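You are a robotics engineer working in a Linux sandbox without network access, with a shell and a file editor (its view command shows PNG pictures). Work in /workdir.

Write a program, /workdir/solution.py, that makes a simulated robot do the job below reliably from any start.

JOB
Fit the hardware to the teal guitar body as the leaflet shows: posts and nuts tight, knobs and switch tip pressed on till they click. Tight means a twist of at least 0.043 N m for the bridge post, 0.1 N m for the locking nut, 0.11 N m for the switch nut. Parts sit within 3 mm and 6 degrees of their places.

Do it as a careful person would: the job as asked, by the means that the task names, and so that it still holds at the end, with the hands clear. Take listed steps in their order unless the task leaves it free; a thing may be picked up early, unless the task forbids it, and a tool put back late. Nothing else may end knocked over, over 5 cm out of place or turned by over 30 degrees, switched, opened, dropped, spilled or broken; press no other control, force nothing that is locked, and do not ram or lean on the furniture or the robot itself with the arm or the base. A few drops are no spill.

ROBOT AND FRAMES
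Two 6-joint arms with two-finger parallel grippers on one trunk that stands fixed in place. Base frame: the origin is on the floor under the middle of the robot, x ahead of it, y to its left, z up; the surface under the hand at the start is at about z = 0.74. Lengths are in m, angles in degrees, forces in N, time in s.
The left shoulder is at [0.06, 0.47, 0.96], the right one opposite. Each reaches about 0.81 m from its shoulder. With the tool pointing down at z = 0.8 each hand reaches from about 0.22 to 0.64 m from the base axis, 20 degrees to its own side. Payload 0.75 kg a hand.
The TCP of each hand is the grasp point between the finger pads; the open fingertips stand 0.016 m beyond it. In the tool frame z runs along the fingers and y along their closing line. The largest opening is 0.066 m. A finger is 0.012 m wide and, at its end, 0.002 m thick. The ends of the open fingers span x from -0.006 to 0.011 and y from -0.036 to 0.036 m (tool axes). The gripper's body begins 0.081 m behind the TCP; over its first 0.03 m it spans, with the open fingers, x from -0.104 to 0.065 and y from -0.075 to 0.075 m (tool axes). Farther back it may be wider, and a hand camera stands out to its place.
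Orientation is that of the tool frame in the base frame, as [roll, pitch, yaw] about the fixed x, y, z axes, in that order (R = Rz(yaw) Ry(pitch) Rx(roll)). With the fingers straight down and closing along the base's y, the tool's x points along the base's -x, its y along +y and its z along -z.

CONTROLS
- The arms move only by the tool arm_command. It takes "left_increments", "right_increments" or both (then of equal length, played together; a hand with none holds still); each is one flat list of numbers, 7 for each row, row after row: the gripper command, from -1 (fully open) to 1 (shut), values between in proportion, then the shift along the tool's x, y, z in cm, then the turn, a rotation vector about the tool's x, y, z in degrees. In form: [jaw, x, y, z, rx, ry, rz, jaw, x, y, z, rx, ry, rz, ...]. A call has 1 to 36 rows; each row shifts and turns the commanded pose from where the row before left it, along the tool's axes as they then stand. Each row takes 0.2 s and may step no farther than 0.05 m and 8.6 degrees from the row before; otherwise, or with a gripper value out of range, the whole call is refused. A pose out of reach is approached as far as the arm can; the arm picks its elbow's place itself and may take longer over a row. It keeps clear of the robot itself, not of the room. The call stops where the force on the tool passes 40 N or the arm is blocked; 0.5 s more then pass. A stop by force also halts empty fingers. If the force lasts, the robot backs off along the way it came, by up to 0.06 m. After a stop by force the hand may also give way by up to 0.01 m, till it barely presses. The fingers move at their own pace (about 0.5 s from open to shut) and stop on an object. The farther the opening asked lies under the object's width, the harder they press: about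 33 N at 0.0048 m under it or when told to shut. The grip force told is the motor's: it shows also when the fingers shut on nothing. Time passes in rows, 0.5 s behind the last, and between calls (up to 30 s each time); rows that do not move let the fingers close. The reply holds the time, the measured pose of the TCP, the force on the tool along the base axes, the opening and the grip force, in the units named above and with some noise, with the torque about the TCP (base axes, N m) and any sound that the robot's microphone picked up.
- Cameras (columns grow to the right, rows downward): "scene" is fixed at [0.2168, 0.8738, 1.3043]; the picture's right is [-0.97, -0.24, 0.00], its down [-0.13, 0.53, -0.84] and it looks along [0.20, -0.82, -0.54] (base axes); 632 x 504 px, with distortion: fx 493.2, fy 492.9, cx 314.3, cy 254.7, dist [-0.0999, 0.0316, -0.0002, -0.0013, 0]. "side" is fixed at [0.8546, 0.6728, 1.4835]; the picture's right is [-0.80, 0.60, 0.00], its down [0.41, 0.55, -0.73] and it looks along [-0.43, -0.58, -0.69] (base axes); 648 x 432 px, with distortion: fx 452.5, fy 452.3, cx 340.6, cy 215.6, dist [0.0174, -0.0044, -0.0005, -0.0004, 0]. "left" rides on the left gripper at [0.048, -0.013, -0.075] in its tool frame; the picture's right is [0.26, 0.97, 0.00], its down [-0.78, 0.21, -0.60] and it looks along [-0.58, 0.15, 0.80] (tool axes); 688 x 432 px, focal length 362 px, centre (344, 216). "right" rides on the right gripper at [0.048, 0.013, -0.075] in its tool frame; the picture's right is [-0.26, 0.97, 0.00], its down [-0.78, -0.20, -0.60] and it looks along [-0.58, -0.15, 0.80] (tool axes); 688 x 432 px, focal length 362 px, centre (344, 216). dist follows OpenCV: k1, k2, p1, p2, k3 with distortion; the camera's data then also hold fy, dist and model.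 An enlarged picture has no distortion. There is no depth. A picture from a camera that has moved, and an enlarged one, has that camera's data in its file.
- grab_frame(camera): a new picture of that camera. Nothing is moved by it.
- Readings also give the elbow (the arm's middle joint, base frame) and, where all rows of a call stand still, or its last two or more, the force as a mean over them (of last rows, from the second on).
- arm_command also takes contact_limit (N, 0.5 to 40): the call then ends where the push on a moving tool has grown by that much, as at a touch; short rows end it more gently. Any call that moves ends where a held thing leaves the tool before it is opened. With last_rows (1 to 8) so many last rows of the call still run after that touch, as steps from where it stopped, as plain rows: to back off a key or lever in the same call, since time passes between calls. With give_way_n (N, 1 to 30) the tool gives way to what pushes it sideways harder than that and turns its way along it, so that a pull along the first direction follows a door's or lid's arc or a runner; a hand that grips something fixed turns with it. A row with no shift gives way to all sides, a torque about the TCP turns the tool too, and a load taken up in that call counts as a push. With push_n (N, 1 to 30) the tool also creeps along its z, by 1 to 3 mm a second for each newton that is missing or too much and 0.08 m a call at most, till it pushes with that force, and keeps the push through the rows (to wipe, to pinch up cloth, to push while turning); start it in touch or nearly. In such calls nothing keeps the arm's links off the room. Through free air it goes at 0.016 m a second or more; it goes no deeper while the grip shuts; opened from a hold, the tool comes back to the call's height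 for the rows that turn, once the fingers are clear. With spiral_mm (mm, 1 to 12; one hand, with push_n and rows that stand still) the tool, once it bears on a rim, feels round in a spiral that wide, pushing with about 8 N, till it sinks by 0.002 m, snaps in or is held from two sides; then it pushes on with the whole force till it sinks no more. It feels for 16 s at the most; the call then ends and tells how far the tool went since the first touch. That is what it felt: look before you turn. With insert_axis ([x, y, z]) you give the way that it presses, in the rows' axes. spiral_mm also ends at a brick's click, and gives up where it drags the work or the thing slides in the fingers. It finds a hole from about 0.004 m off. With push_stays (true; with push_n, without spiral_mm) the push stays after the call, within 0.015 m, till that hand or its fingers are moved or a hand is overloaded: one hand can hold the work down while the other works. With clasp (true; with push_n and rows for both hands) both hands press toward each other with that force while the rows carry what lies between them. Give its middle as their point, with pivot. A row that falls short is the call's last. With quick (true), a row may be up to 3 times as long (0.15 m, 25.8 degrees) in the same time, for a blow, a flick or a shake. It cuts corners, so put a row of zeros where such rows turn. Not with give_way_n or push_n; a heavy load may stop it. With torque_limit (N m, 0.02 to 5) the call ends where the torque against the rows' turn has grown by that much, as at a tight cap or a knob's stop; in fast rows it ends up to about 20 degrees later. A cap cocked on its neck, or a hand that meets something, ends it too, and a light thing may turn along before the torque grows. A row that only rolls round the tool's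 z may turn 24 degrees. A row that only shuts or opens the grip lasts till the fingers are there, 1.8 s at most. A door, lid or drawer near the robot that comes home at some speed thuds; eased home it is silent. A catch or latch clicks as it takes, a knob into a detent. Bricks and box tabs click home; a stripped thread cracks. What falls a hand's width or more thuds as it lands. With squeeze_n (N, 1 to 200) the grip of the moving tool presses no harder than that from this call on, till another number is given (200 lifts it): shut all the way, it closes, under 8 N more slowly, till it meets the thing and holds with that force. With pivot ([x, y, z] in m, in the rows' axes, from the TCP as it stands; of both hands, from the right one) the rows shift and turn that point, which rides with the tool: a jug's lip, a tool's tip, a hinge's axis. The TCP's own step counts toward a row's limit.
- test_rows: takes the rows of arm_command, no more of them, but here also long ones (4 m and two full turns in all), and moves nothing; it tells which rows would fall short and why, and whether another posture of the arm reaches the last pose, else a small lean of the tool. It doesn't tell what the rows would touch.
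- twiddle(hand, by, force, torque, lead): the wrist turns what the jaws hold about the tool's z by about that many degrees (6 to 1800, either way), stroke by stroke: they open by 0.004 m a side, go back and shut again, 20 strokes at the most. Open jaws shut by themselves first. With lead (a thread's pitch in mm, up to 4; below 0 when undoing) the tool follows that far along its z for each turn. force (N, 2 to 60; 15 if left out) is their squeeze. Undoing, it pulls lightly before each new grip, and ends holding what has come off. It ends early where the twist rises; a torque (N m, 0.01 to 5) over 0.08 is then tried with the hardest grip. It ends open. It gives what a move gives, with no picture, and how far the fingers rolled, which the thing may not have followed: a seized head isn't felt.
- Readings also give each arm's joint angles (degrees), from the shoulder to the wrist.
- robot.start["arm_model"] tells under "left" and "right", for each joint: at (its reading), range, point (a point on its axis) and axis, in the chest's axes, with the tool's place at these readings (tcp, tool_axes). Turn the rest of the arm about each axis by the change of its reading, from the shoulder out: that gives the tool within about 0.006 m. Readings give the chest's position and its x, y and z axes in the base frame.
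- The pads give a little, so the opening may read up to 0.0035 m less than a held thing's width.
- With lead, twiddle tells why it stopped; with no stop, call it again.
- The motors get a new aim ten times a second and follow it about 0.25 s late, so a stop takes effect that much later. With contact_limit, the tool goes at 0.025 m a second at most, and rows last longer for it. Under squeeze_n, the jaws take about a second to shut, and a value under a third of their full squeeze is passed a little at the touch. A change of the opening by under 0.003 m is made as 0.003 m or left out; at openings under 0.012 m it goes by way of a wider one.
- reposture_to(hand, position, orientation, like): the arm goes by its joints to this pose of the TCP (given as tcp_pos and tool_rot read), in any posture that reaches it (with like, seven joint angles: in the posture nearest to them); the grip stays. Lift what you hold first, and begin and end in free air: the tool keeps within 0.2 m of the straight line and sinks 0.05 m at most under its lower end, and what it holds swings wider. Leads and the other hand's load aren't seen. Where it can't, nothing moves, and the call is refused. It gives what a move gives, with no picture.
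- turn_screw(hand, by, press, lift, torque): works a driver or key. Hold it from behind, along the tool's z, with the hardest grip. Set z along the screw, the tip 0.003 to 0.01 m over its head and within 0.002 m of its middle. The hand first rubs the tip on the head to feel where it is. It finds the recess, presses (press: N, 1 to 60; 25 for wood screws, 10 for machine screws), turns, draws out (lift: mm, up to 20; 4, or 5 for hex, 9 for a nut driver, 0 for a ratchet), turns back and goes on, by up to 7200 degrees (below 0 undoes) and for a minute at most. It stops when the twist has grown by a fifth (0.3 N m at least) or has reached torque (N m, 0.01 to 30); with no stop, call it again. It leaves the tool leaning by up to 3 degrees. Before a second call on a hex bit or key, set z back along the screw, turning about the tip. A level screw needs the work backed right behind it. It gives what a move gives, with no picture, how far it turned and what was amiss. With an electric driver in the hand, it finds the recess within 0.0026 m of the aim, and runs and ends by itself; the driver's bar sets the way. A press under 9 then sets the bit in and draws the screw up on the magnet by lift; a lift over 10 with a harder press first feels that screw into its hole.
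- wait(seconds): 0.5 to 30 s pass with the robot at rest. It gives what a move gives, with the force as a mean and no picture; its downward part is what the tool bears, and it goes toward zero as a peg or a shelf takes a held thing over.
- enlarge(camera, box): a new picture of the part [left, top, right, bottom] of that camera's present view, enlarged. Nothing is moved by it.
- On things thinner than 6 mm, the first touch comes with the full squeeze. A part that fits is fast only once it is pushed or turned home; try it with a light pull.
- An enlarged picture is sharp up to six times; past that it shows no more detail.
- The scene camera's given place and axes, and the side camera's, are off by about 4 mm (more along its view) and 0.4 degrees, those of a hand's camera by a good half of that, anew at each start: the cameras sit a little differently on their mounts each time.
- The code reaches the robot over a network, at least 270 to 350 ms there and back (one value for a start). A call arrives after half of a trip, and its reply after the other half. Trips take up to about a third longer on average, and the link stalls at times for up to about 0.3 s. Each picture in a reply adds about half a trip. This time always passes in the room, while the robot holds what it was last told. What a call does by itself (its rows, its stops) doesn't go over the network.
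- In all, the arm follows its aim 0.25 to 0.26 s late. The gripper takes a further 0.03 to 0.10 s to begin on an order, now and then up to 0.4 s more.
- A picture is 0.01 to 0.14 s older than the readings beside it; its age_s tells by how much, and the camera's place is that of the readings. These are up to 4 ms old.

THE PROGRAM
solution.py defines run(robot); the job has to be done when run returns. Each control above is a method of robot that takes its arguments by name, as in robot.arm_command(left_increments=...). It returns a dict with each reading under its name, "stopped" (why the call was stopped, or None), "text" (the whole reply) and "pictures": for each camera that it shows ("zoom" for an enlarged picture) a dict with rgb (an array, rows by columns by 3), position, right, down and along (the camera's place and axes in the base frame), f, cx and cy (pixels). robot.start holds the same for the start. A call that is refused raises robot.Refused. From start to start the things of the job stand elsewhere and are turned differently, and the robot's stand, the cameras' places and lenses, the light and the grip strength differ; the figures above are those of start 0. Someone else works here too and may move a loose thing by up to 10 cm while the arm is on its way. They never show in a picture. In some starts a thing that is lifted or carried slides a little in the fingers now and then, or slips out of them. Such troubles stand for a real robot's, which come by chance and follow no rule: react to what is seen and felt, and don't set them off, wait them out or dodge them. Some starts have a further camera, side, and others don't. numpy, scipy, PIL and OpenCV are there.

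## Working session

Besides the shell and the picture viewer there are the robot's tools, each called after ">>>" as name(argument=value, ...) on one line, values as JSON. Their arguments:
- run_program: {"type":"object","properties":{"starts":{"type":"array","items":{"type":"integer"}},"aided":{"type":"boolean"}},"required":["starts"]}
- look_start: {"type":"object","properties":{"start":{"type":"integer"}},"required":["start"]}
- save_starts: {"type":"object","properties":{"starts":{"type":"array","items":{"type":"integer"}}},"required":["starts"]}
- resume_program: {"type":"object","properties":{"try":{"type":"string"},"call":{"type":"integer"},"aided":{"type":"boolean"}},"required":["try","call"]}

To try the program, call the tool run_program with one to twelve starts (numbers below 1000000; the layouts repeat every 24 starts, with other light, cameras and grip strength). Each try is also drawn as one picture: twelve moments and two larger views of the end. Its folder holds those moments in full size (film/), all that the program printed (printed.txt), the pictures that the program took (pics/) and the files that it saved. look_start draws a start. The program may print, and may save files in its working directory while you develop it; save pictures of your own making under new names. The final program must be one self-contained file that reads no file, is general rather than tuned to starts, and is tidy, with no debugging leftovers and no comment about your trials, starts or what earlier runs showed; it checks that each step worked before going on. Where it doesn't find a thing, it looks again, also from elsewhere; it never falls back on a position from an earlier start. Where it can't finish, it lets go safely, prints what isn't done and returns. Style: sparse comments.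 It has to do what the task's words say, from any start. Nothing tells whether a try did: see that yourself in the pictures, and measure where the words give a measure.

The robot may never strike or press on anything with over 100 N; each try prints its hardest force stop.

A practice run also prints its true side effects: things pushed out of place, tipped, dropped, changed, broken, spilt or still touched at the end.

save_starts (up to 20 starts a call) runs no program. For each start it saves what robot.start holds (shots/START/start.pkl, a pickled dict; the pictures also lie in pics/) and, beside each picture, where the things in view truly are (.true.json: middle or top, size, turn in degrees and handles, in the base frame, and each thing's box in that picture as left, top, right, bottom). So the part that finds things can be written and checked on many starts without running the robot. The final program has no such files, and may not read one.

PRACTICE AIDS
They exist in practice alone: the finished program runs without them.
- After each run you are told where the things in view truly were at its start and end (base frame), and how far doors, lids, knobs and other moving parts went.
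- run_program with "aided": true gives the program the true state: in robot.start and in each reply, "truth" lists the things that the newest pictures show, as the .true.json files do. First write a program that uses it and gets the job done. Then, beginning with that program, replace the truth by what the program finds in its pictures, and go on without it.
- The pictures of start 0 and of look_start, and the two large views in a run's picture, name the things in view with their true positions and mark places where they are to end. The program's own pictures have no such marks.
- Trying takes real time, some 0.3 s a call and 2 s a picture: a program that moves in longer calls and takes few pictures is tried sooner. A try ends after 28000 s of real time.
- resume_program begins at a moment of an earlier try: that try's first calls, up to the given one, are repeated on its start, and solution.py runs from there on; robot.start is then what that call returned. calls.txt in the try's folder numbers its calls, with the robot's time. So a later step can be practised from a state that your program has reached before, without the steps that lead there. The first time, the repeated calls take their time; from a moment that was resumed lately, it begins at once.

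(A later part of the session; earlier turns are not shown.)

>>> run_program(starts=[35,37,38,39,44,45,46,47,4,7,9,16], aided=true)

```text
start 35: the program ran to its end; ended at 3219 s after 1643 calls; force stops 0; side effects: none; picture: runs/030_start35/film.png
truly, at the start (base frame, m): covered pickup middle [0.336, -0.463, 0.753], turned -126.0 degrees; pickup ring middle [0.602, -0.25, 0.744], turned -118.0 degrees; brass spacer middle [0.643, 0.402, 0.747], turned -97.0 degrees; covered pickup middle [0.451, -0.482, 0.753], turned -41.0 degrees; pickup ring middle [0.371, -0.256, 0.744], turned 121.0 degrees; brass spacer middle [0.408, 0.295, 0.754], turned -97.0 degrees; bridge middle [0.506, -0.405, 0.746], turned -99.0 degrees; tailpiece middle [0.695, -0.342, 0.747], turned -15.0 degrees; switch washer middle [0.485, 0.314, 0.759], turned -90.0 degrees; finger guard middle [0.603, -0.377, 0.755], turned -79.0 degrees; bridge post middle [0.299, 0.426, 0.748], turned -1.0 degrees; locking nut middle [0.403, 0.324, 0.756], turned 93.0 degrees; bridge post middle [0.312, 0.389, 0.748], turned 0.0 degrees; locking nut middle [0.493, 0.268, 0.746], turned -170.0 degrees; control knob middle [0.536, 0.395, 0.757], turned 52.0 degrees; control knob middle [0.683, 0.29, 0.747], turned 17.0 degrees
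truly, at the end (base frame, m): covered pickup middle [0.488, 0.031, 0.791], turned -90.0 degrees; pickup ring middle [0.488, -0.067, 0.794], turned -90.0 degrees; brass spacer middle [0.448, 0.12, 0.794], turned -16.0 degrees; covered pickup middle [0.488, -0.067, 0.791], turned -90.0 degrees; pickup ring middle [0.488, 0.03, 0.794], turned -90.0 degrees; brass spacer middle [0.53, 0.12, 0.794], turned -48.0 degrees; bridge middle [0.489, 0.077, 0.803], turned 90.0 degrees; tailpiece middle [0.489, 0.12, 0.805], turned -90.0 degrees; switch washer middle [0.565, -0.132, 0.791], turned 170.0 degrees; finger guard middle [0.414, -0.033, 0.799], turned -90.0 degrees; bridge post middle [0.526, 0.077, 0.796], turned -78.0 degrees; locking nut middle [0.448, 0.121, 0.815], turned -132.0 degrees; bridge post middle [0.452, 0.077, 0.796], turned 91.0 degrees; locking nut middle [0.53, 0.121, 0.815], turned 72.0 degrees; control knob middle [0.536, 0.395, 0.757], turned 52.0 degrees; control knob middle [0.705, 0.225, 0.747], turned 23.0 degrees
the bridge post has shifted in the fingers; trying again

start 37: the program ran to its end; ended at 3224 s after 1754 calls; force stops 0; side effects: none; picture: runs/030_start37/film.png
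truly, at the start (base frame, m): covered pickup middle [0.479, -0.231, 0.753], turned 83.0 degrees; pickup ring middle [0.623, -0.416, 0.744], turned 31.0 degrees; brass spacer middle [0.67, 0.403, 0.744], turned 130.0 degrees; covered pickup middle [0.382, -0.363, 0.753], turned -111.0 degrees; pickup ring middle [0.494, -0.375, 0.744], turned 12.0 degrees; brass spacer middle [0.711, 0.295, 0.744], turned -15.0 degrees; bridge middle [0.366, -0.279, 0.746], turned 120.0 degrees; tailpiece middle [0.381, -0.476, 0.747], turned 130.0 degrees; switch washer middle [0.485, 0.314, 0.759], turned -90.0 degrees; finger guard middle [0.618, -0.276, 0.755], turned -90.0 degrees; bridge post middle [0.584, 0.43, 0.758], turned -33.0 degrees; locking nut middle [0.398, 0.264, 0.746], turned 91.0 degrees; bridge post middle [0.514, 0.409, 0.758], turned -110.0 degrees; locking nut middle [0.717, 0.446, 0.746], turned 101.0 degrees; control knob middle [0.592, 0.383, 0.757], turned 33.0 degrees; control knob middle [0.58, 0.269, 0.747], turned -164.0 degrees
truly, at the end (base frame, m): covered pickup middle [0.477, -0.069, 0.791], turned 86.0 degrees; pickup ring middle [0.484, 0.027, 0.794], turned 87.0 degrees; brass spacer middle [0.45, 0.12, 0.794], turned 90.0 degrees; covered pickup middle [0.484, 0.027, 0.791], turned 86.0 degrees; pickup ring middle [0.478, -0.069, 0.794], turned -94.0 degrees; brass spacer middle [0.531, 0.115, 0.794], turned -5.0 degrees; bridge middle [0.487, 0.074, 0.803], turned -94.0 degrees; tailpiece middle [0.489, 0.119, 0.805], turned 86.0 degrees; switch washer middle [0.548, -0.14, 0.791], turned 145.0 degrees; finger guard middle [0.404, -0.03, 0.799], turned -94.0 degrees; bridge post middle [0.524, 0.071, 0.796], turned -47.0 degrees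; locking nut middle [0.449, 0.121, 0.815], turned 125.0 degrees; bridge post middle [0.45, 0.076, 0.796], turned 144.0 degrees; locking nut middle [0.531, 0.115, 0.815], turned -177.0 degrees; control knob middle [0.422, 0.205, 0.799], turned 22.0 degrees; control knob middle [0.58, 0.269, 0.747], turned -164.0 degrees
the bridge post is not where it was; trying again
the bridge post is not where it was; trying again
the fingers missed the switch washer; trying again
the hand was stopped; trying again
the hand was stopped; trying again
the switch nut does not get tight; trying again
the switch nut is not in the hand; trying again
the place does not show where it should be; trying again

start 38: the program ran to its end; ended at 3219 s after 1671 calls; force stops 0; side effects: none; picture: runs/030_start38/film.png
truly, at the start (base frame, m): covered pickup middle [0.364, -0.296, 0.753], turned -170.0 degrees; pickup ring middle [0.482, -0.285, 0.744], turned -87.0 degrees; brass spacer middle [0.417, 0.321, 0.754], turned 165.0 degrees; covered pickup middle [0.346, -0.4, 0.753], turned -109.0 degrees; pickup ring middle [0.498, -0.378, 0.744], turned -86.0 degrees; brass spacer middle [0.45, 0.398, 0.754], turned -66.0 degrees; bridge middle [0.419, -0.5, 0.746], turned 179.0 degrees; tailpiece middle [0.495, -0.51, 0.747], turned -90.0 degrees; switch washer middle [0.485, 0.264, 0.759], turned -90.0 degrees; finger guard middle [0.605, -0.374, 0.755], turned -79.0 degrees; bridge post middle [0.386, 0.423, 0.747], turned 79.0 degrees; locking nut middle [0.43, 0.216, 0.746], turned 18.0 degrees; bridge post middle [0.62, 0.345, 0.758], turned 168.0 degrees; locking nut middle [0.54, 0.403, 0.756], turned 63.0 degrees; control knob middle [0.305,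 0.296, 0.747], turned -21.0 degrees; control knob middle [0.351, 0.357, 0.757], turned 134.0 degrees
truly, at the end (base frame, m): covered pickup middle [0.491, -0.117, 0.791], turned 90.0 degrees; pickup ring middle [0.491, -0.117, 0.794], turned -90.0 degrees; brass spacer middle [0.532, 0.071, 0.794], turned -155.0 degrees; covered pickup middle [0.49, -0.02, 0.791], turned 90.0 degrees; pickup ring middle [0.489, -0.019, 0.794], turned 90.0 degrees; brass spacer middle [0.45, 0.071, 0.794], turned -41.0 degrees; bridge middle [0.49, 0.027, 0.803], turned -90.0 degrees; tailpiece middle [0.491, 0.071, 0.805], turned 89.0 degrees; switch washer middle [0.566, -0.182, 0.791], turned -4.0 degrees; finger guard middle [0.415, -0.082, 0.799], turned -90.0 degrees; bridge post middle [0.527, 0.027, 0.796], turned -150.0 degrees; locking nut middle [0.532, 0.071, 0.815], turned 162.0 degrees; bridge post middle [0.453, 0.027, 0.796], turned -91.0 degrees; locking nut middle [0.45, 0.071, 0.815], turned -174.0 degrees; control knob middle [0.373, 0.064, 0.799], turned -52.0 degrees; control knob middle [0.417, 0.153, 0.799], turned 117.0 degrees
the bridge post is not where it was; trying again
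the arm was stopped on its way; trying again
the tailpiece has shifted in the fingers; trying again
the hand was stopped; trying again
the switch tip has shifted in the fingers; trying again

start 39: the program ran to its end; ended at 3216 s after 1747 calls; force stops 0; side effects: none; picture: runs/030_start39/film.png
truly, at the start (base frame, m): covered pickup middle [0.392, -0.339, 0.753], turned 78.0 degrees; pickup ring middle [0.506, -0.341, 0.744], turned -91.0 degrees; brass spacer middle [0.524, 0.329, 0.754], turned -3.0 degrees; covered pickup middle [0.402, -0.431, 0.753], turned -4.0 degrees; pickup ring middle [0.499, -0.415, 0.744], turned -88.0 degrees; brass spacer middle [0.312, 0.05, 0.744], turned -78.0 degrees; bridge middle [0.402, -0.57, 0.746], turned 155.0 degrees; tailpiece middle [0.72, -0.375, 0.747], turned 68.0 degrees; switch washer middle [0.485, 0.214, 0.759], turned -90.0 degrees; finger guard middle [0.598, -0.424, 0.755], turned -96.0 degrees; bridge post middle [0.325, 0.287, 0.748], turned 21.0 degrees; locking nut middle [0.593, 0.285, 0.756], turned 74.0 degrees; bridge post middle [0.295, 0.11, 0.748], turned -90.0 degrees; locking nut middle [0.694, 0.141, 0.746], turned -138.0 degrees; control knob middle [0.37, 0.35, 0.757], turned 0.0 degrees; control knob middle [0.428, 0.242, 0.757], turned 114.0 degrees
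truly, at the end (base frame, m): covered pickup middle [0.488, -0.169, 0.791], turned 90.0 degrees; pickup ring middle [0.488, -0.071, 0.794], turned -90.0 degrees; brass spacer middle [0.531, 0.02, 0.794], turned 13.0 degrees; covered pickup middle [0.488, -0.071, 0.791], turned -90.0 degrees; pickup ring middle [0.488, -0.169, 0.794], turned -91.0 degrees; brass spacer middle [0.449, 0.021, 0.794], turned -121.0 degrees; bridge middle [0.402, -0.57, 0.746], turned 155.0 degrees; tailpiece middle [0.488, 0.02, 0.805], turned 90.0 degrees; switch washer middle [0.565, -0.233, 0.791], turned -41.0 degrees; finger guard middle [0.414, -0.134, 0.799], turned -90.0 degrees; bridge post middle [0.325, 0.287, 0.748], turned 21.0 degrees; locking nut middle [0.448, 0.02, 0.815], turned 164.0 degrees; bridge post middle [0.526, -0.024, 0.796], turned -92.0 degrees; locking nut middle [0.53, 0.02, 0.815], turned -75.0 degrees; control knob middle [0.379, 0.064, 0.799], turned -32.0 degrees; control knob middle [0.371, 0.013, 0.799], turned 92.0 degrees
the hand did not get there; trying again
the hand did not get there; trying again
the hand did not get there; trying again
the tailpiece has shifted in the fingers; trying again

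start 44: the program ran to its end; ended at 3142 s after 1674 calls; force stops 0; side effects: none; picture: runs/030_start44/film.png
truly, at the start (base frame, m): covered pickup middle [0.435, -0.35, 0.753], turned 65.0 degrees; pickup ring middle [0.482, -0.442, 0.744], turned 104.0 degrees; brass spacer middle [0.322, 0.282, 0.744], turned -128.0 degrees; covered pickup middle [0.466, -0.554, 0.753], turned -32.0 degrees; pickup ring middle [0.639, -0.525, 0.744], turned -82.0 degrees; brass spacer middle [0.392, 0.243, 0.754], turned 100.0 degrees; bridge middle [0.374, -0.468, 0.746], turned -7.0 degrees; tailpiece middle [0.78, -0.405, 0.747], turned -172.0 degrees; switch washer middle [0.485, 0.214, 0.759], turned -90.0 degrees; finger guard middle [0.667, -0.421, 0.755], turned -81.0 degrees; bridge post middle [0.396, 0.32, 0.758], turned -75.0 degrees; locking nut middle [0.518, 0.304, 0.756], turned 5.0 degrees; bridge post middle [0.408, 0.284, 0.758], turned -133.0 degrees; locking nut middle [0.342, 0.33, 0.756], turned -17.0 degrees; control knob middle [0.409, 0.176, 0.753], turned -51.0 degrees; control knob middle [0.638, 0.299, 0.753], turned -26.0 degrees
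truly, at the end (base frame, m): covered pickup middle [0.489, -0.169, 0.791], turned 90.0 degrees; pickup ring middle [0.491, -0.07, 0.794], turned 90.0 degrees; brass spacer middle [0.448, 0.02, 0.794], turned 138.0 degrees; covered pickup middle [0.49, -0.07, 0.791], turned 90.0 degrees; pickup ring middle [0.49, -0.169, 0.794], turned -90.0 degrees; brass spacer middle [0.53, 0.019, 0.794], turned -103.0 degrees; bridge middle [0.49, -0.025, 0.803], turned 90.0 degrees; tailpiece middle [0.489, 0.019, 0.805], turned 89.0 degrees; switch washer middle [0.565, -0.234, 0.791], turned -107.0 degrees; finger guard middle [0.414, -0.134, 0.799], turned -90.0 degrees; bridge post middle [0.527, -0.025, 0.796], turned -119.0 degrees; locking nut middle [0.449, 0.019, 0.815], turned 71.0 degrees; bridge post middle [0.453, -0.025, 0.796], turned -59.0 degrees; locking nut middle [0.531, 0.019, 0.815], turned -10.0 degrees; control knob middle [0.392, -0.036, 0.799], turned -24.0 degrees; control knob middle [0.38, 0.063, 0.799], turned -152.0 degrees
the bridge post is not where it was; trying again
the place does not show where it should be; trying again

start 45: the program ran to its end; ended at 3262 s after 1745 calls; force stops 0; side effects: none; picture: runs/030_start45/film.png
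truly, at the start (base frame, m): covered pickup middle [0.565, -0.57, 0.753], turned -164.0 degrees; pickup ring middle [0.423, -0.345, 0.744], turned -100.0 degrees; brass spacer middle [0.523, 0.166, 0.744], turned 7.0 degrees; covered pickup middle [0.318, -0.507, 0.753], turned -78.0 degrees; pickup ring middle [0.361, -0.433, 0.744], turned -100.0 degrees; brass spacer middle [0.396, 0.257, 0.754], turned 35.0 degrees; bridge middle [0.294, -0.336, 0.746], turned 104.0 degrees; tailpiece middle [0.697, -0.386, 0.747], turned -98.0 degrees; switch washer middle [0.435, 0.214, 0.759], turned -90.0 degrees; finger guard middle [0.537, -0.368, 0.755], turned -83.0 degrees; bridge post middle [0.284, 0.364, 0.748], turned -8.0 degrees; locking nut middle [0.7, 0.257, 0.746], turned -146.0 degrees; bridge post middle [0.461, 0.346, 0.758], turned -113.0 degrees; locking nut middle [0.268, 0.237, 0.746], turned 44.0 degrees; control knob middle [0.581, 0.36, 0.753], turned -28.0 degrees; control knob middle [0.267, 0.278, 0.747], turned 10.0 degrees
truly, at the end (base frame, m): covered pickup middle [0.439, -0.07, 0.791], turned 90.0 degrees; pickup ring middle [0.44, -0.167, 0.794], turned -90.0 degrees; brass spacer middle [0.48, 0.022, 0.794], turned 73.0 degrees; covered pickup middle [0.44, -0.167, 0.791], turned -90.0 degrees; pickup ring middle [0.44, -0.07, 0.794], turned -90.0 degrees; brass spacer middle [0.398, 0.021, 0.794], turned 9.0 degrees; bridge middle [0.44, -0.023, 0.803], turned -90.0 degrees; tailpiece middle [0.439, 0.021, 0.805], turned -90.0 degrees; switch washer middle [0.516, -0.232, 0.791], turned -106.0 degrees; finger guard middle [0.365, -0.133, 0.799], turned -90.0 degrees; bridge post middle [0.476, -0.023, 0.796], turned 149.0 degrees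; locking nut middle [0.398, 0.021, 0.815], turned -41.0 degrees; bridge post middle [0.402, -0.023, 0.796], turned 120.0 degrees; locking nut middle [0.48, 0.021, 0.815], turned 130.0 degrees; control knob middle [0.341, -0.035, 0.799], turned -152.0 degrees; control knob middle [0.321, 0.013, 0.799], turned -16.0 degrees
the bridge post is not where it was; trying again
the spacer is not where it was; trying again
the arm was stopped on its way; trying again
the switch tip has shifted in the fingers; trying again
the switch tip did not catch; trying again
the switch tip did not catch; trying again

start 46: the program ran to its end; ended at 3190 s after 1669 calls; force stops 0; side effects: none; picture: runs/030_start46/film.png
truly, at the start (base frame, m): covered pickup middle [0.327, -0.29, 0.753], turned -95.0 degrees; pickup ring middle [0.698, -0.328, 0.744], turned -100.0 degrees; brass spacer middle [0.509, 0.417, 0.744], turned -7.0 degrees; covered pickup middle [0.328, -0.421, 0.753], turned -125.0 degrees; pickup ring middle [0.434, -0.302, 0.744], turned -54.0 degrees; brass spacer middle [0.264, 0.047, 0.744], turned -165.0 degrees; bridge middle [0.263, -0.318, 0.746], turned -5.0 degrees; tailpiece middle [0.314, -0.518, 0.747], turned -132.0 degrees; switch washer middle [0.435, 0.264, 0.759], turned -90.0 degrees; finger guard middle [0.589, -0.412, 0.755], turned -86.0 degrees; bridge post middle [0.337, 0.362, 0.758], turned -109.0 degrees; locking nut middle [0.576, 0.31, 0.756], turned -25.0 degrees; bridge post middle [0.638, 0.272, 0.748], turned -159.0 degrees; locking nut middle [0.579, 0.262, 0.756], turned -173.0 degrees; control knob middle [0.637, 0.319, 0.747], turned 82.0 degrees; control knob middle [0.375, 0.225, 0.752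], turned -32.0 degrees
truly, at the end (base frame, m): covered pickup middle [0.44, -0.117, 0.791], turned -90.0 degrees; pickup ring middle [0.44, -0.117, 0.794], turned -90.0 degrees; brass spacer middle [0.479, 0.071, 0.794], turned 26.0 degrees; covered pickup middle [0.439, -0.019, 0.791], turned 90.0 degrees; pickup ring middle [0.439, -0.019, 0.794], turned 90.0 degrees; brass spacer middle [0.398, 0.071, 0.794], turned -144.0 degrees; bridge middle [0.439, 0.027, 0.803], turned 90.0 degrees; tailpiece middle [0.438, 0.071, 0.805], turned 90.0 degrees; switch washer middle [0.516, -0.182, 0.791], turned 174.0 degrees; finger guard middle [0.365, -0.083, 0.799], turned -90.0 degrees; bridge post middle [0.476, 0.028, 0.796], turned -166.0 degrees; locking nut middle [0.48, 0.072, 0.815], turned 149.0 degrees; bridge post middle [0.402, 0.027, 0.796], turned -134.0 degrees; locking nut middle [0.398, 0.071, 0.815], turned -2.0 degrees; control knob middle [0.328, 0.114, 0.799], turned 34.0 degrees; control knob middle [0.341, 0.015, 0.799], turned -38.0 degrees
the spacer is not where it was; trying again
the pickup ring has shifted in the fingers; trying again
the pickup ring has shifted in the fingers; trying again
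the pickup ring has shifted in the fingers; trying again

start 47: the program ran to its end; ended at 3626 s after 2133 calls; force stops 0; side effects: none; picture: runs/030_start47/film.png
truly, at the start (base frame, m): covered pickup middle [0.369, -0.234, 0.753], turned -91.0 degrees; pickup ring middle [0.471, -0.206, 0.744], turned -103.0 degrees; brass spacer middle [0.561, 0.483, 0.754], turned -177.0 degrees; covered pickup middle [0.38, -0.387, 0.753], turned 7.0 degrees; pickup ring middle [0.463, -0.3, 0.744], turned 92.0 degrees; brass spacer middle [0.597, 0.446, 0.754], turned -147.0 degrees; bridge middle [0.347, -0.305, 0.746], turned 61.0 degrees; tailpiece middle [0.531, -0.378, 0.747], turned 92.0 degrees; switch washer middle [0.485, 0.364, 0.759], turned -90.0 degrees; finger guard middle [0.643, -0.295, 0.755], turned -89.0 degrees; bridge post middle [0.314, 0.348, 0.748], turned 176.0 degrees; locking nut middle [0.728, 0.222, 0.746], turned -5.0 degrees; bridge post middle [0.322, 0.446, 0.747], turned -174.0 degrees; locking nut middle [0.306, 0.394, 0.746], turned 160.0 degrees; control knob middle [0.362, 0.513, 0.753], turned -127.0 degrees; control knob middle [0.402, 0.324, 0.752], turned -44.0 degrees
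truly, at the end (base frame, m): covered pickup middle [0.49, 0.079, 0.791], turned 89.0 degrees; pickup ring middle [0.487, -0.021, 0.794], turned 89.0 degrees; brass spacer middle [0.53, 0.168, 0.794], turned -145.0 degrees; covered pickup middle [0.487, -0.02, 0.791], turned 89.0 degrees; pickup ring middle [0.49, 0.079, 0.794], turned -91.0 degrees; brass spacer middle [0.45, 0.169, 0.794], turned 175.0 degrees; bridge middle [0.489, 0.125, 0.803], turned -91.0 degrees; tailpiece middle [0.49, 0.169, 0.805], turned -91.0 degrees; switch washer middle [0.563, -0.085, 0.791], turned 164.0 degrees; finger guard middle [0.414, 0.016, 0.799], turned -91.0 degrees; bridge post middle [0.452, 0.125, 0.796], turned 179.0 degrees; locking nut middle [0.449, 0.169, 0.815], turned 139.0 degrees; bridge post middle [0.526, 0.124, 0.796], turned 135.0 degrees; locking nut middle [0.531, 0.168, 0.815], turned 12.0 degrees; control knob middle [0.362, 0.513, 0.753], turned -127.0 degrees; control knob middle [0.402, 0.324, 0.752], turned -44.0 degrees
the hand was stopped; trying again

start 4: the program ran to its end; ended at 3208 s after 1463 calls; force stops 0; side effects: none; picture: runs/030_start4/film.png
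truly, at the start (base frame, m): covered pickup middle [0.298, -0.294, 0.753], turned -83.0 degrees; pickup ring middle [0.328, -0.524, 0.744], turned -75.0 degrees; brass spacer middle [0.253, 0.182, 0.744], turned 52.0 degrees; covered pickup middle [0.417, -0.303, 0.753], turned -85.0 degrees; pickup ring middle [0.322, -0.392, 0.744], turned 153.0 degrees; brass spacer middle [0.264, 0.365, 0.744], turned -129.0 degrees; bridge middle [0.517, -0.491, 0.746], turned 122.0 degrees; tailpiece middle [0.421, -0.532, 0.747], turned -164.0 degrees; switch washer middle [0.435, 0.264, 0.759], turned -90.0 degrees; finger guard middle [0.55, -0.348, 0.755], turned -99.0 degrees; bridge post middle [0.356, 0.214, 0.748], turned 178.0 degrees; locking nut middle [0.499, 0.22, 0.746], turned 21.0 degrees; bridge post middle [0.566, 0.214, 0.748], turned 179.0 degrees; locking nut middle [0.512, 0.379, 0.756], turned 26.0 degrees; control knob middle [0.689, 0.341, 0.747], turned -45.0 degrees; control knob middle [0.339, 0.299, 0.757], turned 77.0 degrees
truly, at the end (base frame, m): covered pickup middle [0.296, -0.295, 0.753], turned -84.0 degrees; pickup ring middle [0.328, -0.524, 0.744], turned -75.0 degrees; brass spacer middle [0.395, 0.098, 0.794], turned 69.0 degrees; covered pickup middle [0.418, -0.284, 0.753], turned -90.0 degrees; pickup ring middle [0.322, -0.392, 0.744], turned 153.0 degrees; brass spacer middle [0.264, 0.365, 0.744], turned -129.0 degrees; bridge middle [0.363, 0.084, 0.796], turned -179.0 degrees; tailpiece middle [0.399, 0.058, 0.805], turned -107.0 degrees; switch washer middle [0.457, -0.118, 0.779], turned 173.0 degrees; finger guard middle [0.55, -0.348, 0.755], turned -99.0 degrees; bridge post middle [0.356, 0.214, 0.748], turned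 178.0 degrees; locking nut middle [0.435, 0.12, 0.796], turned -137.0 degrees; bridge post middle [0.566, 0.214, 0.748], turned 179.0 degrees; locking nut middle [0.512, 0.379, 0.756], turned 26.0 degrees; control knob middle [0.413, 0.156, 0.797], turned -98.0 degrees; control knob middle [0.339, 0.299, 0.757], turned 77.0 degrees
the arm was stopped on its way; trying again
the arm was stopped on its way; trying again
the arm was stopped on its way; trying again
the arm was stopped on its way; trying again
the arm was stopped on its way; trying again
the arm was stopped on its way; trying again
the arm was stopped on its way; trying again
the arm was stopped on its way; trying again
the arm was stopped on its way; trying again
the arm was stopped on its way; trying again
the tailpiece is nowhere to be seen; trying again
the arm was stopped on its way; trying again
the arm was stopped on its way; trying again
the arm was stopped on its way; trying again
there is no way to take the switch washer; trying again
there is no way to take the switch washer; trying again
there is no way to take the switch washer; trying again
there is no way to take the switch washer; trying again
there is no way to take the switch washer; trying again
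there is no way to take the switch washer; trying again
there is no way to take the switch washer; trying again
there is no way to take the switch washer; trying again
there is no way to take the switch washer; trying again
there is no way to take the switch washer; trying again
there is no way to take the switch washer; trying again
the arm was stopped on its way; trying again
the arm was stopped on its way; trying again
something is in the way; trying again
something is in the way; trying again
the arm was stopped on its way; trying again

start 7: the program ran to its end; ended at 2987 s after 1352 calls; force stops 0; side effects: none; picture: runs/030_start7/film.png
truly, at the start (base frame, m): covered pickup middle [0.359, -0.239, 0.753], turned -64.0 degrees; pickup ring middle [0.527, -0.258, 0.744], turned -78.0 degrees; brass spacer middle [0.362, 0.337, 0.754], turned -36.0 degrees; covered pickup middle [0.347, -0.334, 0.753], turned 87.0 degrees; pickup ring middle [0.552, -0.362, 0.744], turned -178.0 degrees; brass spacer middle [0.654, 0.324, 0.744], turned 127.0 degrees; bridge middle [0.395, -0.412, 0.746], turned 68.0 degrees; tailpiece middle [0.49, -0.413, 0.747], turned -168.0 degrees; switch washer middle [0.485, 0.314, 0.759], turned -90.0 degrees; finger guard middle [0.644, -0.365, 0.755], turned -73.0 degrees; bridge post middle [0.572, 0.382, 0.758], turned 141.0 degrees; locking nut middle [0.571, 0.445, 0.756], turned -114.0 degrees; bridge post middle [0.383, 0.381, 0.758], turned -132.0 degrees; locking nut middle [0.748, 0.252, 0.746], turned -85.0 degrees; control knob middle [0.689, 0.398, 0.747], turned 17.0 degrees; control knob middle [0.311, 0.324, 0.747], turned -94.0 degrees
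truly, at the end (base frame, m): covered pickup middle [0.359, -0.239, 0.753], turned -64.0 degrees; pickup ring middle [0.527, -0.258, 0.744], turned -78.0 degrees; brass spacer middle [0.362, 0.337, 0.754], turned -36.0 degrees; covered pickup middle [0.473, -0.199, 0.776], turned 72.0 degrees; pickup ring middle [0.447, -0.337, 0.744], turned 120.0 degrees; brass spacer middle [0.483, 0.141, 0.794], turned 114.0 degrees; bridge middle [0.395, -0.412, 0.746], turned 68.0 degrees; tailpiece middle [0.42, 0.118, 0.798], turned -179.0 degrees; switch washer middle [0.477, -0.067, 0.779], turned -40.0 degrees; finger guard middle [0.536, -0.357, 0.741], turned -120.0 degrees; bridge post middle [0.566, 0.375, 0.758], turned -134.0 degrees; locking nut middle [0.571, 0.445, 0.756], turned -114.0 degrees; bridge post middle [0.459, 0.193, 0.798], turned 124.0 degrees; locking nut middle [0.748, 0.252, 0.746], turned -85.0 degrees; control knob middle [0.689, 0.398, 0.747], turned 17.0 degrees; control knob middle [0.311, 0.324, 0.747], turned -94.0 degrees
the arm was stopped on its way; trying again
the arm was stopped on its way; trying again
the arm was stopped on its way; trying again
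the arm was stopped on its way; trying again
the arm was stopped on its way; trying again
the arm was stopped on its way; trying again
the arm was stopped on its way; trying again
there is no way to take the switch washer; trying again
there is no way to take the switch washer; trying again
there is no way to take the switch washer; trying again
there is no way to take the switch washer; trying again
there is no way to take the switch washer; trying again
there is no way to take the switch washer; trying again
there is no way to take the switch washer; trying again
there is no way to take the switch washer; trying again
there is no way to take the switch washer; trying again
there is no way to take the switch washer; trying again
there is no way to take the switch washer; trying again
the arm was stopped on its way; trying again
the arm was stopped on its way; trying again
the arm was stopped on its way; trying again
the arm was stopped on its way; trying again
the arm was stopped on its way; trying again
the arm was stopped on its way; trying again
the arm was stopped on its way; trying again
the pickup is nowhere to be seen; trying again
the arm was stopped on its way; trying again

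start 9: the program ran to its end; ended at 3142 s after 1433 calls; force stops 0; side effects: none; picture: runs/030_start9/film.png
truly, at the start (base frame, m): covered pickup middle [0.612, -0.172, 0.753], turned 96.0 degrees; pickup ring middle [0.439, -0.198, 0.744], turned -127.0 degrees; brass spacer middle [0.503, 0.518, 0.744], turned -112.0 degrees; covered pickup middle [0.452, -0.339, 0.753], turned 86.0 degrees; pickup ring middle [0.417, -0.421, 0.744], turned 63.0 degrees; brass spacer middle [0.669, 0.252, 0.744], turned -105.0 degrees; bridge middle [0.497, -0.279, 0.746], turned 97.0 degrees; tailpiece middle [0.735, -0.247, 0.747], turned 127.0 degrees; switch washer middle [0.485, 0.364, 0.759], turned -90.0 degrees; finger guard middle [0.618, -0.302, 0.755], turned -72.0 degrees; bridge post middle [0.491, 0.435, 0.758], turned -71.0 degrees; locking nut middle [0.307, 0.27, 0.746], turned -88.0 degrees; bridge post middle [0.688, 0.408, 0.748], turned -92.0 degrees; locking nut middle [0.575, 0.356, 0.756], turned 119.0 degrees; control knob middle [0.302, 0.46, 0.747], turned -150.0 degrees; control knob middle [0.359, 0.449, 0.757], turned 12.0 degrees
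truly, at the end (base frame, m): covered pickup middle [0.612, -0.172, 0.753], turned 96.0 degrees; pickup ring middle [0.374, -0.214, 0.744], turned -121.0 degrees; brass spacer middle [0.503, 0.518, 0.744], turned -112.0 degrees; covered pickup middle [0.452, -0.339, 0.753], turned 86.0 degrees; pickup ring middle [0.417, -0.421, 0.744], turned 63.0 degrees; brass spacer middle [0.669, 0.252, 0.744], turned -105.0 degrees; bridge middle [0.489, 0.099, 0.797], turned -92.0 degrees; tailpiece middle [0.458, 0.146, 0.799], turned 118.0 degrees; switch washer middle [0.53, -0.193, 0.741], turned 34.0 degrees; finger guard middle [0.618, -0.302, 0.755], turned -72.0 degrees; bridge post middle [0.499, 0.183, 0.797], turned -159.0 degrees; locking nut middle [0.307, 0.27, 0.746], turned -88.0 degrees; bridge post middle [0.688, 0.408, 0.748], turned -92.0 degrees; locking nut middle [0.575, 0.356, 0.756], turned 119.0 degrees; control knob middle [0.302, 0.46, 0.747], turned -150.0 degrees; control knob middle [0.359, 0.449, 0.757], turned 12.0 degrees
the arm was stopped on its way; trying again
the arm was stopped on its way; trying again
the bridge post is not where it was; trying again
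the arm was stopped on its way; trying again
the arm was stopped on its way; trying again
the arm was stopped on its way; trying again
the arm was stopped on its way; trying again
the arm was stopped on its way; trying again
the bridge is nowhere to be seen; trying again
the arm was stopped on its way; trying again
the tailpiece is nowhere to be seen; trying again
the arm was stopped on its way; trying again
the tailpiece is nowhere to be seen; trying again
the tailpiece is not where it was; trying again
the bridge is not where it was; trying again
the arm was stopped on its way; trying again
the fingers missed the bridge; trying again

start 16: the program ran to its end; ended at 3230 s after 1485 calls; force stops 0; side effects: none; picture: runs/030_start16/film.png
truly, at the start (base frame, m): covered pickup middle [0.525, -0.399, 0.753], turned 22.0 degrees; pickup ring middle [0.493, -0.282, 0.744], turned 117.0 degrees; brass spacer middle [0.344, 0.393, 0.754], turned 101.0 degrees; covered pickup middle [0.403, -0.242, 0.753], turned -170.0 degrees; pickup ring middle [0.334, -0.276, 0.744], turned -174.0 degrees; brass spacer middle [0.382, 0.325, 0.754], turned 14.0 degrees; bridge middle [0.695, -0.33, 0.746], turned -160.0 degrees; tailpiece middle [0.351, -0.44, 0.747], turned -162.0 degrees; switch washer middle [0.485, 0.314, 0.759], turned -90.0 degrees; finger guard middle [0.61, -0.303, 0.755], turned -85.0 degrees; bridge post middle [0.614, 0.439, 0.758], turned -48.0 degrees; locking nut middle [0.325, 0.43, 0.746], turned -177.0 degrees; bridge post middle [0.674, 0.351, 0.748], turned -13.0 degrees; locking nut middle [0.325, 0.303, 0.746], turned -106.0 degrees; control knob middle [0.432, 0.394, 0.757], turned -13.0 degrees; control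 knob middle [0.588, 0.309, 0.757], turned -30.0 degrees
truly, at the end (base frame, m): covered pickup middle [0.525, -0.399, 0.753], turned 22.0 degrees; pickup ring middle [0.492, -0.284, 0.744], turned 116.0 degrees; brass spacer middle [0.344, 0.393, 0.754], turned 101.0 degrees; covered pickup middle [0.547, 0.166, 0.803], turned 60.0 degrees; pickup ring middle [0.364, -0.302, 0.744], turned -179.0 degrees; brass spacer middle [0.504, 0.209, 0.794], turned -43.0 degrees; bridge middle [0.329, -0.001, 0.746], turned 0.0 degrees; tailpiece middle [0.434, 0.146, 0.798], turned -29.0 degrees; switch washer middle [0.485, 0.314, 0.759], turned -90.0 degrees; finger guard middle [0.404, -0.206, 0.741], turned -29.0 degrees; bridge post middle [0.484, 0.173, 0.798], turned -32.0 degrees; locking nut middle [0.325, 0.43, 0.746], turned -177.0 degrees; bridge post middle [0.674, 0.351, 0.748], turned -13.0 degrees; locking nut middle [0.325, 0.303, 0.746], turned -106.0 degrees; control knob middle [0.333, 0.256, 0.747], turned -72.0 degrees; control knob middle [0.588, 0.309, 0.757], turned -30.0 degrees
the arm was stopped on its way; trying again
the arm was stopped on its way; trying again
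the arm was stopped on its way; trying again
the arm was stopped on its way; trying again
the arm was stopped on its way; trying again
the arm was stopped on its way; trying again
the arm was stopped on its way; trying again
the arm was stopped on its way; trying again
the arm was stopped on its way; trying again
the arm was stopped on its way; trying again
the arm was stopped on its way; trying again
the arm was stopped on its way; trying again
the arm was stopped on its way; trying again
the arm was stopped on its way; trying again
the arm was stopped on its way; trying again
the arm was stopped on its way; trying again
the arm was stopped on its way; trying again
the arm was stopped on its way; trying again
```

```bash
cd /workdir; sed -n '1p;10p;20p;40p;60p;70p;80p' /tmp/mon.txt; for d in runs/030_*; do echo "== $d $(grep -m1 '=====' $d/out.txt | cut -d']' -f1)"; grep "RESULT" $d/out.txt | sed 's/.*RESULT //; s/ ok / /' | tr '\n' ';' | cut -c1-600; echo; tail -1 $d/out.txt; done
```

```text
bash: line 376: setsid: command not found
== runs/030_start16 [4 7s
POSTS 252;POSTS 101;TIPS 158;TIPS 85;TAILPIECES 220;TAILPIECES 144;SWITCH_NUTS 173;SWITCH_NUTS 84;SPACERS 105;SPACERS 88;PICKUPS 160;PICKUPS 162;GUARDS 118;GUARDS 80;KNOBS 210;KNOBS 104;BRIDGES 292;BRIDGES 157;RINGS FAILED 342 ;

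[1485 3229s] USAGE 508 MB 510 s
== runs/030_start35 [206 348s
POSTS 377;POSTS 558;SPACERS 49;SPACERS 137;TAILPIECES 164;NUTS 260;NUTS 238;BRIDGES 93;PICKUPS 109;PICKUPS 56;RINGS 49;RINGS 57;GUARDS 50;WASHERS 138;SWITCH_NUTS 436;KNOBS 51;KNOBS FAILED 45 ;

[1643 3219s] USAGE 444 MB 196 s
== runs/030_start37 [210 332s
POSTS 449;POSTS 257;SPACERS 56;SPACERS 48;TAILPIECES 107;NUTS 234;NUTS 230;BRIDGES 101;PICKUPS 51;PICKUPS 50;RINGS 47;RINGS 50;GUARDS 43;WASHERS 244;SWITCH_NUTS FAILED 761 ;KNOBS 76;KNOBS 42;KNOBS FAILED 23 ;

[1754 3224s] USAGE 411 MB 179 s
== runs/030_start38 [254 461s
POSTS 361;POSTS 331;SPACERS 57;SPACERS 51;TAILPIECES 120;NUTS 331;NUTS 236;BRIDGES 56;PICKUPS 50;PICKUPS 51;RINGS 50;RINGS 54;GUARDS 45;WASHERS 94;SWITCH_NUTS 320;KNOBS 48;KNOBS 50;KNOBS 51;KNOBS 222;TIPS FAILED 177 ;

[1671 3219s] USAGE 337 MB 179 s
== runs/030_start39 [253 433s
POSTS 367;POSTS FAILED 777 ;SPACERS 48;SPACERS 40;TAILPIECES 112;NUTS 375;NUTS 271;PICKUPS 48;PICKUPS 44;RINGS 50;RINGS 47;GUARDS 41;WASHERS 105;SWITCH_NUTS 320;KNOBS 45;KNOBS 44;KNOBS FAILED 42 ;

[1747 3216s] USAGE 396 MB 211 s
== runs/030_start4 [4 7s
NUTS 102;NUTS 88;PICKUPS 137;PICKUPS 102;SWITCH_NUTS 154;SWITCH_NUTS 80;BRIDGES 175;BRIDGES 279;TAILPIECES 215;TAILPIECES FAILED 483 ;KNOBS 142;KNOBS 111;WASHERS FAILED 330 the switch washer is not fitted;TIPS 192;TIPS 88;SPACERS FAILED 405 ;

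[1463 3208s] USAGE 618 MB 497 s
== runs/030_start44 [208 324s
POSTS 478;POSTS 242;SPACERS 54;SPACERS 50;TAILPIECES 106;NUTS 390;NUTS 277;BRIDGES 52;PICKUPS 51;PICKUPS 44;RINGS 92;RINGS 44;GUARDS 114;WASHERS 104;SWITCH_NUTS 323;KNOBS 52;KNOBS 82;KNOBS 56;KNOBS 54;TIPS 149;

[1674 3141s] USAGE 399 MB 192 s
== runs/030_start45 [214 338s
POSTS 343;POSTS 363;SPACERS 146;SPACERS 48;TAILPIECES 55;NUTS 444;NUTS 252;BRIDGES 49;PICKUPS 200;PICKUPS 46;RINGS 48;RINGS 50;GUARDS 48;WASHERS 92;SWITCH_NUTS 314;KNOBS 48;KNOBS 46;KNOBS 46;KNOBS 51;TIPS FAILED 230 ;

[1745 3262s] USAGE 429 MB 220 s
== runs/030_start46 [263 438s
POSTS 328;POSTS 284;SPACERS 43;SPACERS 399;TAILPIECES 100;NUTS 230;NUTS 228;BRIDGES 51;PICKUPS 55;PICKUPS 53;RINGS 96;RINGS 78;GUARDS 44;WASHERS 107;SWITCH_NUTS 316;KNOBS 46;KNOBS 52;KNOBS 48;KNOBS 49;TIPS 141;

[1669 3190s] USAGE 458 MB 191 s
== runs/030_start47 [264 459s
POSTS 263;POSTS 249;SPACERS 56;SPACERS 48;TAILPIECES 100;NUTS 234;NUTS 252;BRIDGES 84;PICKUPS 87;PICKUPS 45;RINGS 129;RINGS 112;GUARDS 49;WASHERS 697;SWITCH_NUTS FAILED 758 ;

[2133 3626s] USAGE 342 MB 224 s
== runs/030_start7 [4 8s
POSTS 331;POSTS 208;RINGS 93;RINGS 85;SWITCH_NUTS 164;SWITCH_NUTS 97;WASHERS FAILED 348 the switch washer is not fitted;KNOBS 136;KNOBS 214;SPACERS 106;SPACERS 102;TAILPIECES 186;TAILPIECES 174;PICKUPS FAILED 482 ;GUARDS 107;

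[1352 2987s] USAGE 503 MB 424 s
== runs/030_start9 [4 8s
WASHERS 364;WASHERS 106;POSTS 379;POSTS 90;SWITCH_NUTS 159;SWITCH_NUTS 89;BRIDGES FAILED 482 ;TAILPIECES 427;TAILPIECES FAILED 481 ;BRIDGES FAILED 488 ;

[1433 3142s] USAGE 471 MB 449 s
```

```bash
cd /workdir; grep -n "=====" runs/030_start47/out.txt | tail -3; grep "plan_take\|plan_place\|check_load\|TROUBLE\|lay_down\|=====" runs/030_start47/out.txt | sed -n '/WASHERS/,$p' | sed 's/  */ /g; s/tilt /t/g; s/yaw /y/g' | cut -c1-190 | head -40
```

```text
1040:[1159 2117s] ===== GUARDS
1073:[1187 2166s] ===== WASHERS
1643:[1658 2864s] ===== SWITCH_NUTS
[1187 2166s] ===== WASHERS
[1187 2166s] plan_take 0s (left, P[484.5 361.9 757.4] t0.0 y-15.0, P[ 3.3 0. 16.5] t180.0 y180.0, 0.034) switch washer
[1197 2187s] check_load 0s 0.8101 s220 grip [-1.48 -0.02 -2.12] axis [ 0. -0. -1.] q[15. 31. 97. -2. 52. -1.] open 32.1 sq 10
[1197 2187s] plan_place 0s Place(P[336. 12. 739.5] t0.0 y0.0) 
[1200 2195s] check_load 0s 0.7891 s221 grip [-1.49 0.01 -2.01] axis [ 0. -0. -1.] q[62. 48. 70. -2. 60. 45.] open 32.1 sq 10
[1207 2204s] plan_take 0s (right, P[335.8 12.1 738.7] t0.0 y0.0, P[ 3.3 0. 16.5] t180.0 y180.0, 0.034) switch washer
[1219 2229s] check_load 0s 0.6783 s224 grip [ 0.6 -0.05 0.23] axis [ 0.02 0. -1. ] q[60. 54. 57. -1. 69. 63.] open 33.2 sq 9
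[1219 2229s] plan_place 0s Place(P[ 344. -116. 739.5] t0.0 y0.0) 
[1222 2235s] check_load 0s 0.7883 s225 grip [ 0.59 -0.06 -0.04] axis [-0. 0. -1.] q[52. 36. 96. -0. 48. -6.] open 33.2 sq 9
[1232 2249s] plan_take 0s (right, P[ 345.3 -114.8 739.2] t0.0 y60.0, P[ 3.3 0. 16.5] t180.0 y180.0, 0.034) switch washer
[1242 2264s] check_load 0s 0.7749 s228 grip [ 1.32 0.09 -0.1 ] axis [-0.01 0. -1. ] q[52. 36. 92. -1. 51. -5.] open 33.2 sq 10
[1242 2264s] plan_place 0s Place(P[ 344. -116. 739.5] t0.0 y0.0) 
[1245 2268s] check_load 0s 0.7888 s229 grip [ 1.34 0.1 -0.13] axis [-0.01 0. -1. ] q[52. 35. 97. -1. 46. -5.] open 33.2 sq 10
[1253 2278s] plan_take 0s (right, P[ 343.6 -116.1 739.3] t0.0 y60.0, P[ 3.3 0. 16.5] t180.0 y180.0, 0.034) switch washer
[1263 2295s] check_load 0s 0.7665 s232 grip [ 0.78 0.01 -0.1 ] axis [ 0. 0. -1.] q[52. 36. 92. -0. 52. -5.] open 33.5 sq 10
[1263 2295s] plan_place 0s Place(P[ 344. -116. 739.5] t0.0 y0.0) 
[1266 2298s] check_load 0s 0.7916 s233 grip [ 0.82 0.02 -0.21] axis [-0. 0. -1.] q[52. 36. 97. -1. 47. -5.] open 33.5 sq 10
[1278 2314s] plan_take 0s (right, P[ 343.7 -116.1 738.7] t0.0 y60.0, P[ 3.3 0. 16.5] t180.0 y180.0, 0.034) switch washer
[1290 2332s] check_load 0s 0.7588 s236 grip [ 1.51 0.02 -0.12] axis [ 0. 0. -1.] q[52. 35. 92. -1. 51. -5.] open 33.5 sq 10
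[1290 2332s] plan_place 0s Place(P[ 344. -116. 739.5] t0.0 y0.0) 
[1293 2336s] check_load 0s 0.7917 s237 grip [ 1.5 0.02 -0.1 ] axis [ 0. 0. -1.] q[52. 36. 96. -1. 47. -5.] open 33.2 sq 11
[1300 2345s] plan_take 0s (right, P[ 344.3 -115.1 738.9] t0.0 y60.0, P[ 3.3 0. 16.5] t180.0 y180.0, 0.034) switch washer
[1310 2362s] check_load 0s 0.79 s240 grip [-1.03 0.04 -0.26] axis [-0. 0. -1.] q[52. 35. 92. -0. 52. -5.] open 33.5 sq 10
[1310 2362s] plan_place 0s Place(P[ 344. -116. 739.5] t0.0 y0.0) 
[1313 2365s] check_load 0s 0.8034 s241 grip [-1.01 0.04 -0.33] axis [-0. 0. -1.] q[52. 35. 97. -1. 46. -4.] open 33.5 sq 11
[1323 2379s] plan_take 0s (right, P[ 343.8 -116.2 739.2] t0.0 y60.0, P[ 0.5 0. 16.5] t180.0 y180.0, 0.034) switch washer
[1336 2400s] check_load 0s 0.7887 s244 grip [-2.92 0.04 -0.18] axis [-0.01 0. -1. ] q[52. 35. 94. -1. 51. -5.] open 33.5 sq 10
[1336 2400s] plan_place 0s Place(P[ 344. -116. 739.5] t0.0 y0.0) 
[1339 2403s] check_load 0s 0.7956 s245 grip [-2.91 0.05 -0.24] axis [-0.01 0. -1. ] q[52. 35. 98. -1. 46. -5.] open 33.5 sq 10
[1351 2419s] plan_take 0s (right, P[ 342.5 -117.4 738.9] t0.0 y60.0, P[ 6. 0. 16.5] t180.0 y180.0, 0.034) switch washer
[1361 2435s] check_load 0s 0.7712 s248 grip [ 5.74 -0.07 0.06] axis [-0. 0. -1.] q[52. 36. 91. -0. 52. -6.] open 33.2 sq 10
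[1361 2435s] plan_place 0s Place(P[ 344. -116. 739.5] t0.0 y0.0) 
[1364 2438s] check_load 0s 0.7845 s249 grip [5.73 0.08 0.07] axis [-0.01 0. -1. ] q[52. 36. 95. -1. 48. -5.] open 33.2 sq 10
[1372 2449s] plan_take 0s (right, P[ 344.1 -117.1 739. ] t0.0 y60.0, P[ 3.3 0. 16.5] t180.0 y180.0, 0.034) switch washer
[1383 2466s] check_load 0s 0.7834 s252 grip [ 3. -0.07 0.07] axis [-0. 0.01 -1. ] q[52. 36. 91. -0. 53. -5.] open 33.2 sq 9
[1383 2466s] plan_place 0s Place(P[ 344. -116. 739.5] t0.0 y0.0) 
[1386 2469s] check_load 0s 0.7806 s253 grip [ 3.01 -0.06 0.04] axis [-0. 0.01 -1. ] q[52. 36. 96. -0. 47. -5.] open 33.2 sq 10
[1393 2479s] plan_take 0s (right, P[ 345.5 -115.7 739.3] t0.0 y60.0, P[ 0.5 0. 16.5] t180.0 y180.0, 0.034) switch washer
[1403 2496s] check_load 0s 0.786 s256 grip [-2.85 -0.02 -0.19] axis [-0. 0. -1.] q[51. 35. 92. -0. 51. -6.] open 33.2 sq 10
[1403 2496s] plan_place 0s Place(P[ 344. -116. 739.5] t0.0 y0.0) 
```

```bash
cd /workdir; grep "plan_take\|plan_place\|check_load\|TROUBLE\|lay_down\|=====\|spot\|assign" runs/030_start39/out.txt | awk '/=====/{n++} n==2' | sed 's/  */ /g; s/tilt /t/g; s/yaw /y/g' | cut -c1-190 | head -50
```

```text
[441 800s] ===== POSTS
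[534 965s] assign 1 top [('bridge post', 6)] -> [('bridge post', 'P[320.4 287.2 747.3] t89.6 y-160.2')]
[534 965s] assign 0 top [] -> []
[534 965s] plan_take 0s (left, P[330.6 291.3 747.3] t89.6 y-158.0, P[-10.9 0. 18.1] t112.5 y180.0, 0.0158) bridge post
[537 976s] spot 0s (P[330.5 292.2 747.7] t89.6 y-158.4, 0.3922) s154 was P[330.6 291.3 747.3] t89.6 y-158.0
[563 1013s] home TROUBLE the hand did not get there
[563 1013s] pick TROUBLE the hand did not get there
[572 1033s] assign 0 top [] -> []
[596 1086s] assign 0 top [] -> []
[602 1100s] assign 0 top [] -> []
[608 1115s] assign 0 top [] -> []
[614 1128s] assign 0 top [] -> []
[614 1128s] assign 0 top [] -> []
[628 1152s] assign 0 top [] -> []
[628 1152s] assign 0 top [] -> []
[634 1171s] assign 0 top [] -> []
[634 1171s] assign 0 top [] -> []
[724 1327s] assign 1 top [('bridge post', 11)] -> [('bridge post', 'P[320. 287.9 747.4] t88.6 y-156.8')]
[724 1327s] assign 0 top [] -> []
[724 1327s] plan_take 0s (left, P[330.2 292. 747.1] t88.6 y-158.1, P[-10.9 0. 18.1] t112.5 y180.0, 0.0158) bridge post
[728 1344s] spot 0s (P[330.8 291.2 747.4] t88.6 y-158.6, 0.4124) s236 was P[330.2 292. 747.1] t88.6 y-158.1
[757 1384s] home TROUBLE the hand did not get there
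[757 1384s] pick TROUBLE the hand did not get there
[766 1400s] assign 0 top [] -> []
[790 1460s] assign 0 top [] -> []
[796 1473s] assign 0 top [] -> []
[802 1486s] assign 0 top [] -> []
[808 1498s] assign 0 top [] -> []
[808 1498s] assign 1 top [('bridge post', 13)] -> [('bridge post', 'P[320.5 287.4 747.3] t89.9 y-160.0')]
[808 1498s] plan_take 0s (left, P[330.7 291.6 747.3] t89.9 y-157.9, P[-10.9 0. 18.1] t112.5 y180.0, 0.0158) bridge post
[811 1512s] spot 0s (P[330.6 292.2 747.5] t89.9 y-158.0, 0.3842) s261 was P[330.7 291.6 747.3] t89.9 y-157.9
[844 1567s] home TROUBLE the hand did not get there
[844 1567s] pick TROUBLE the hand did not get there
```

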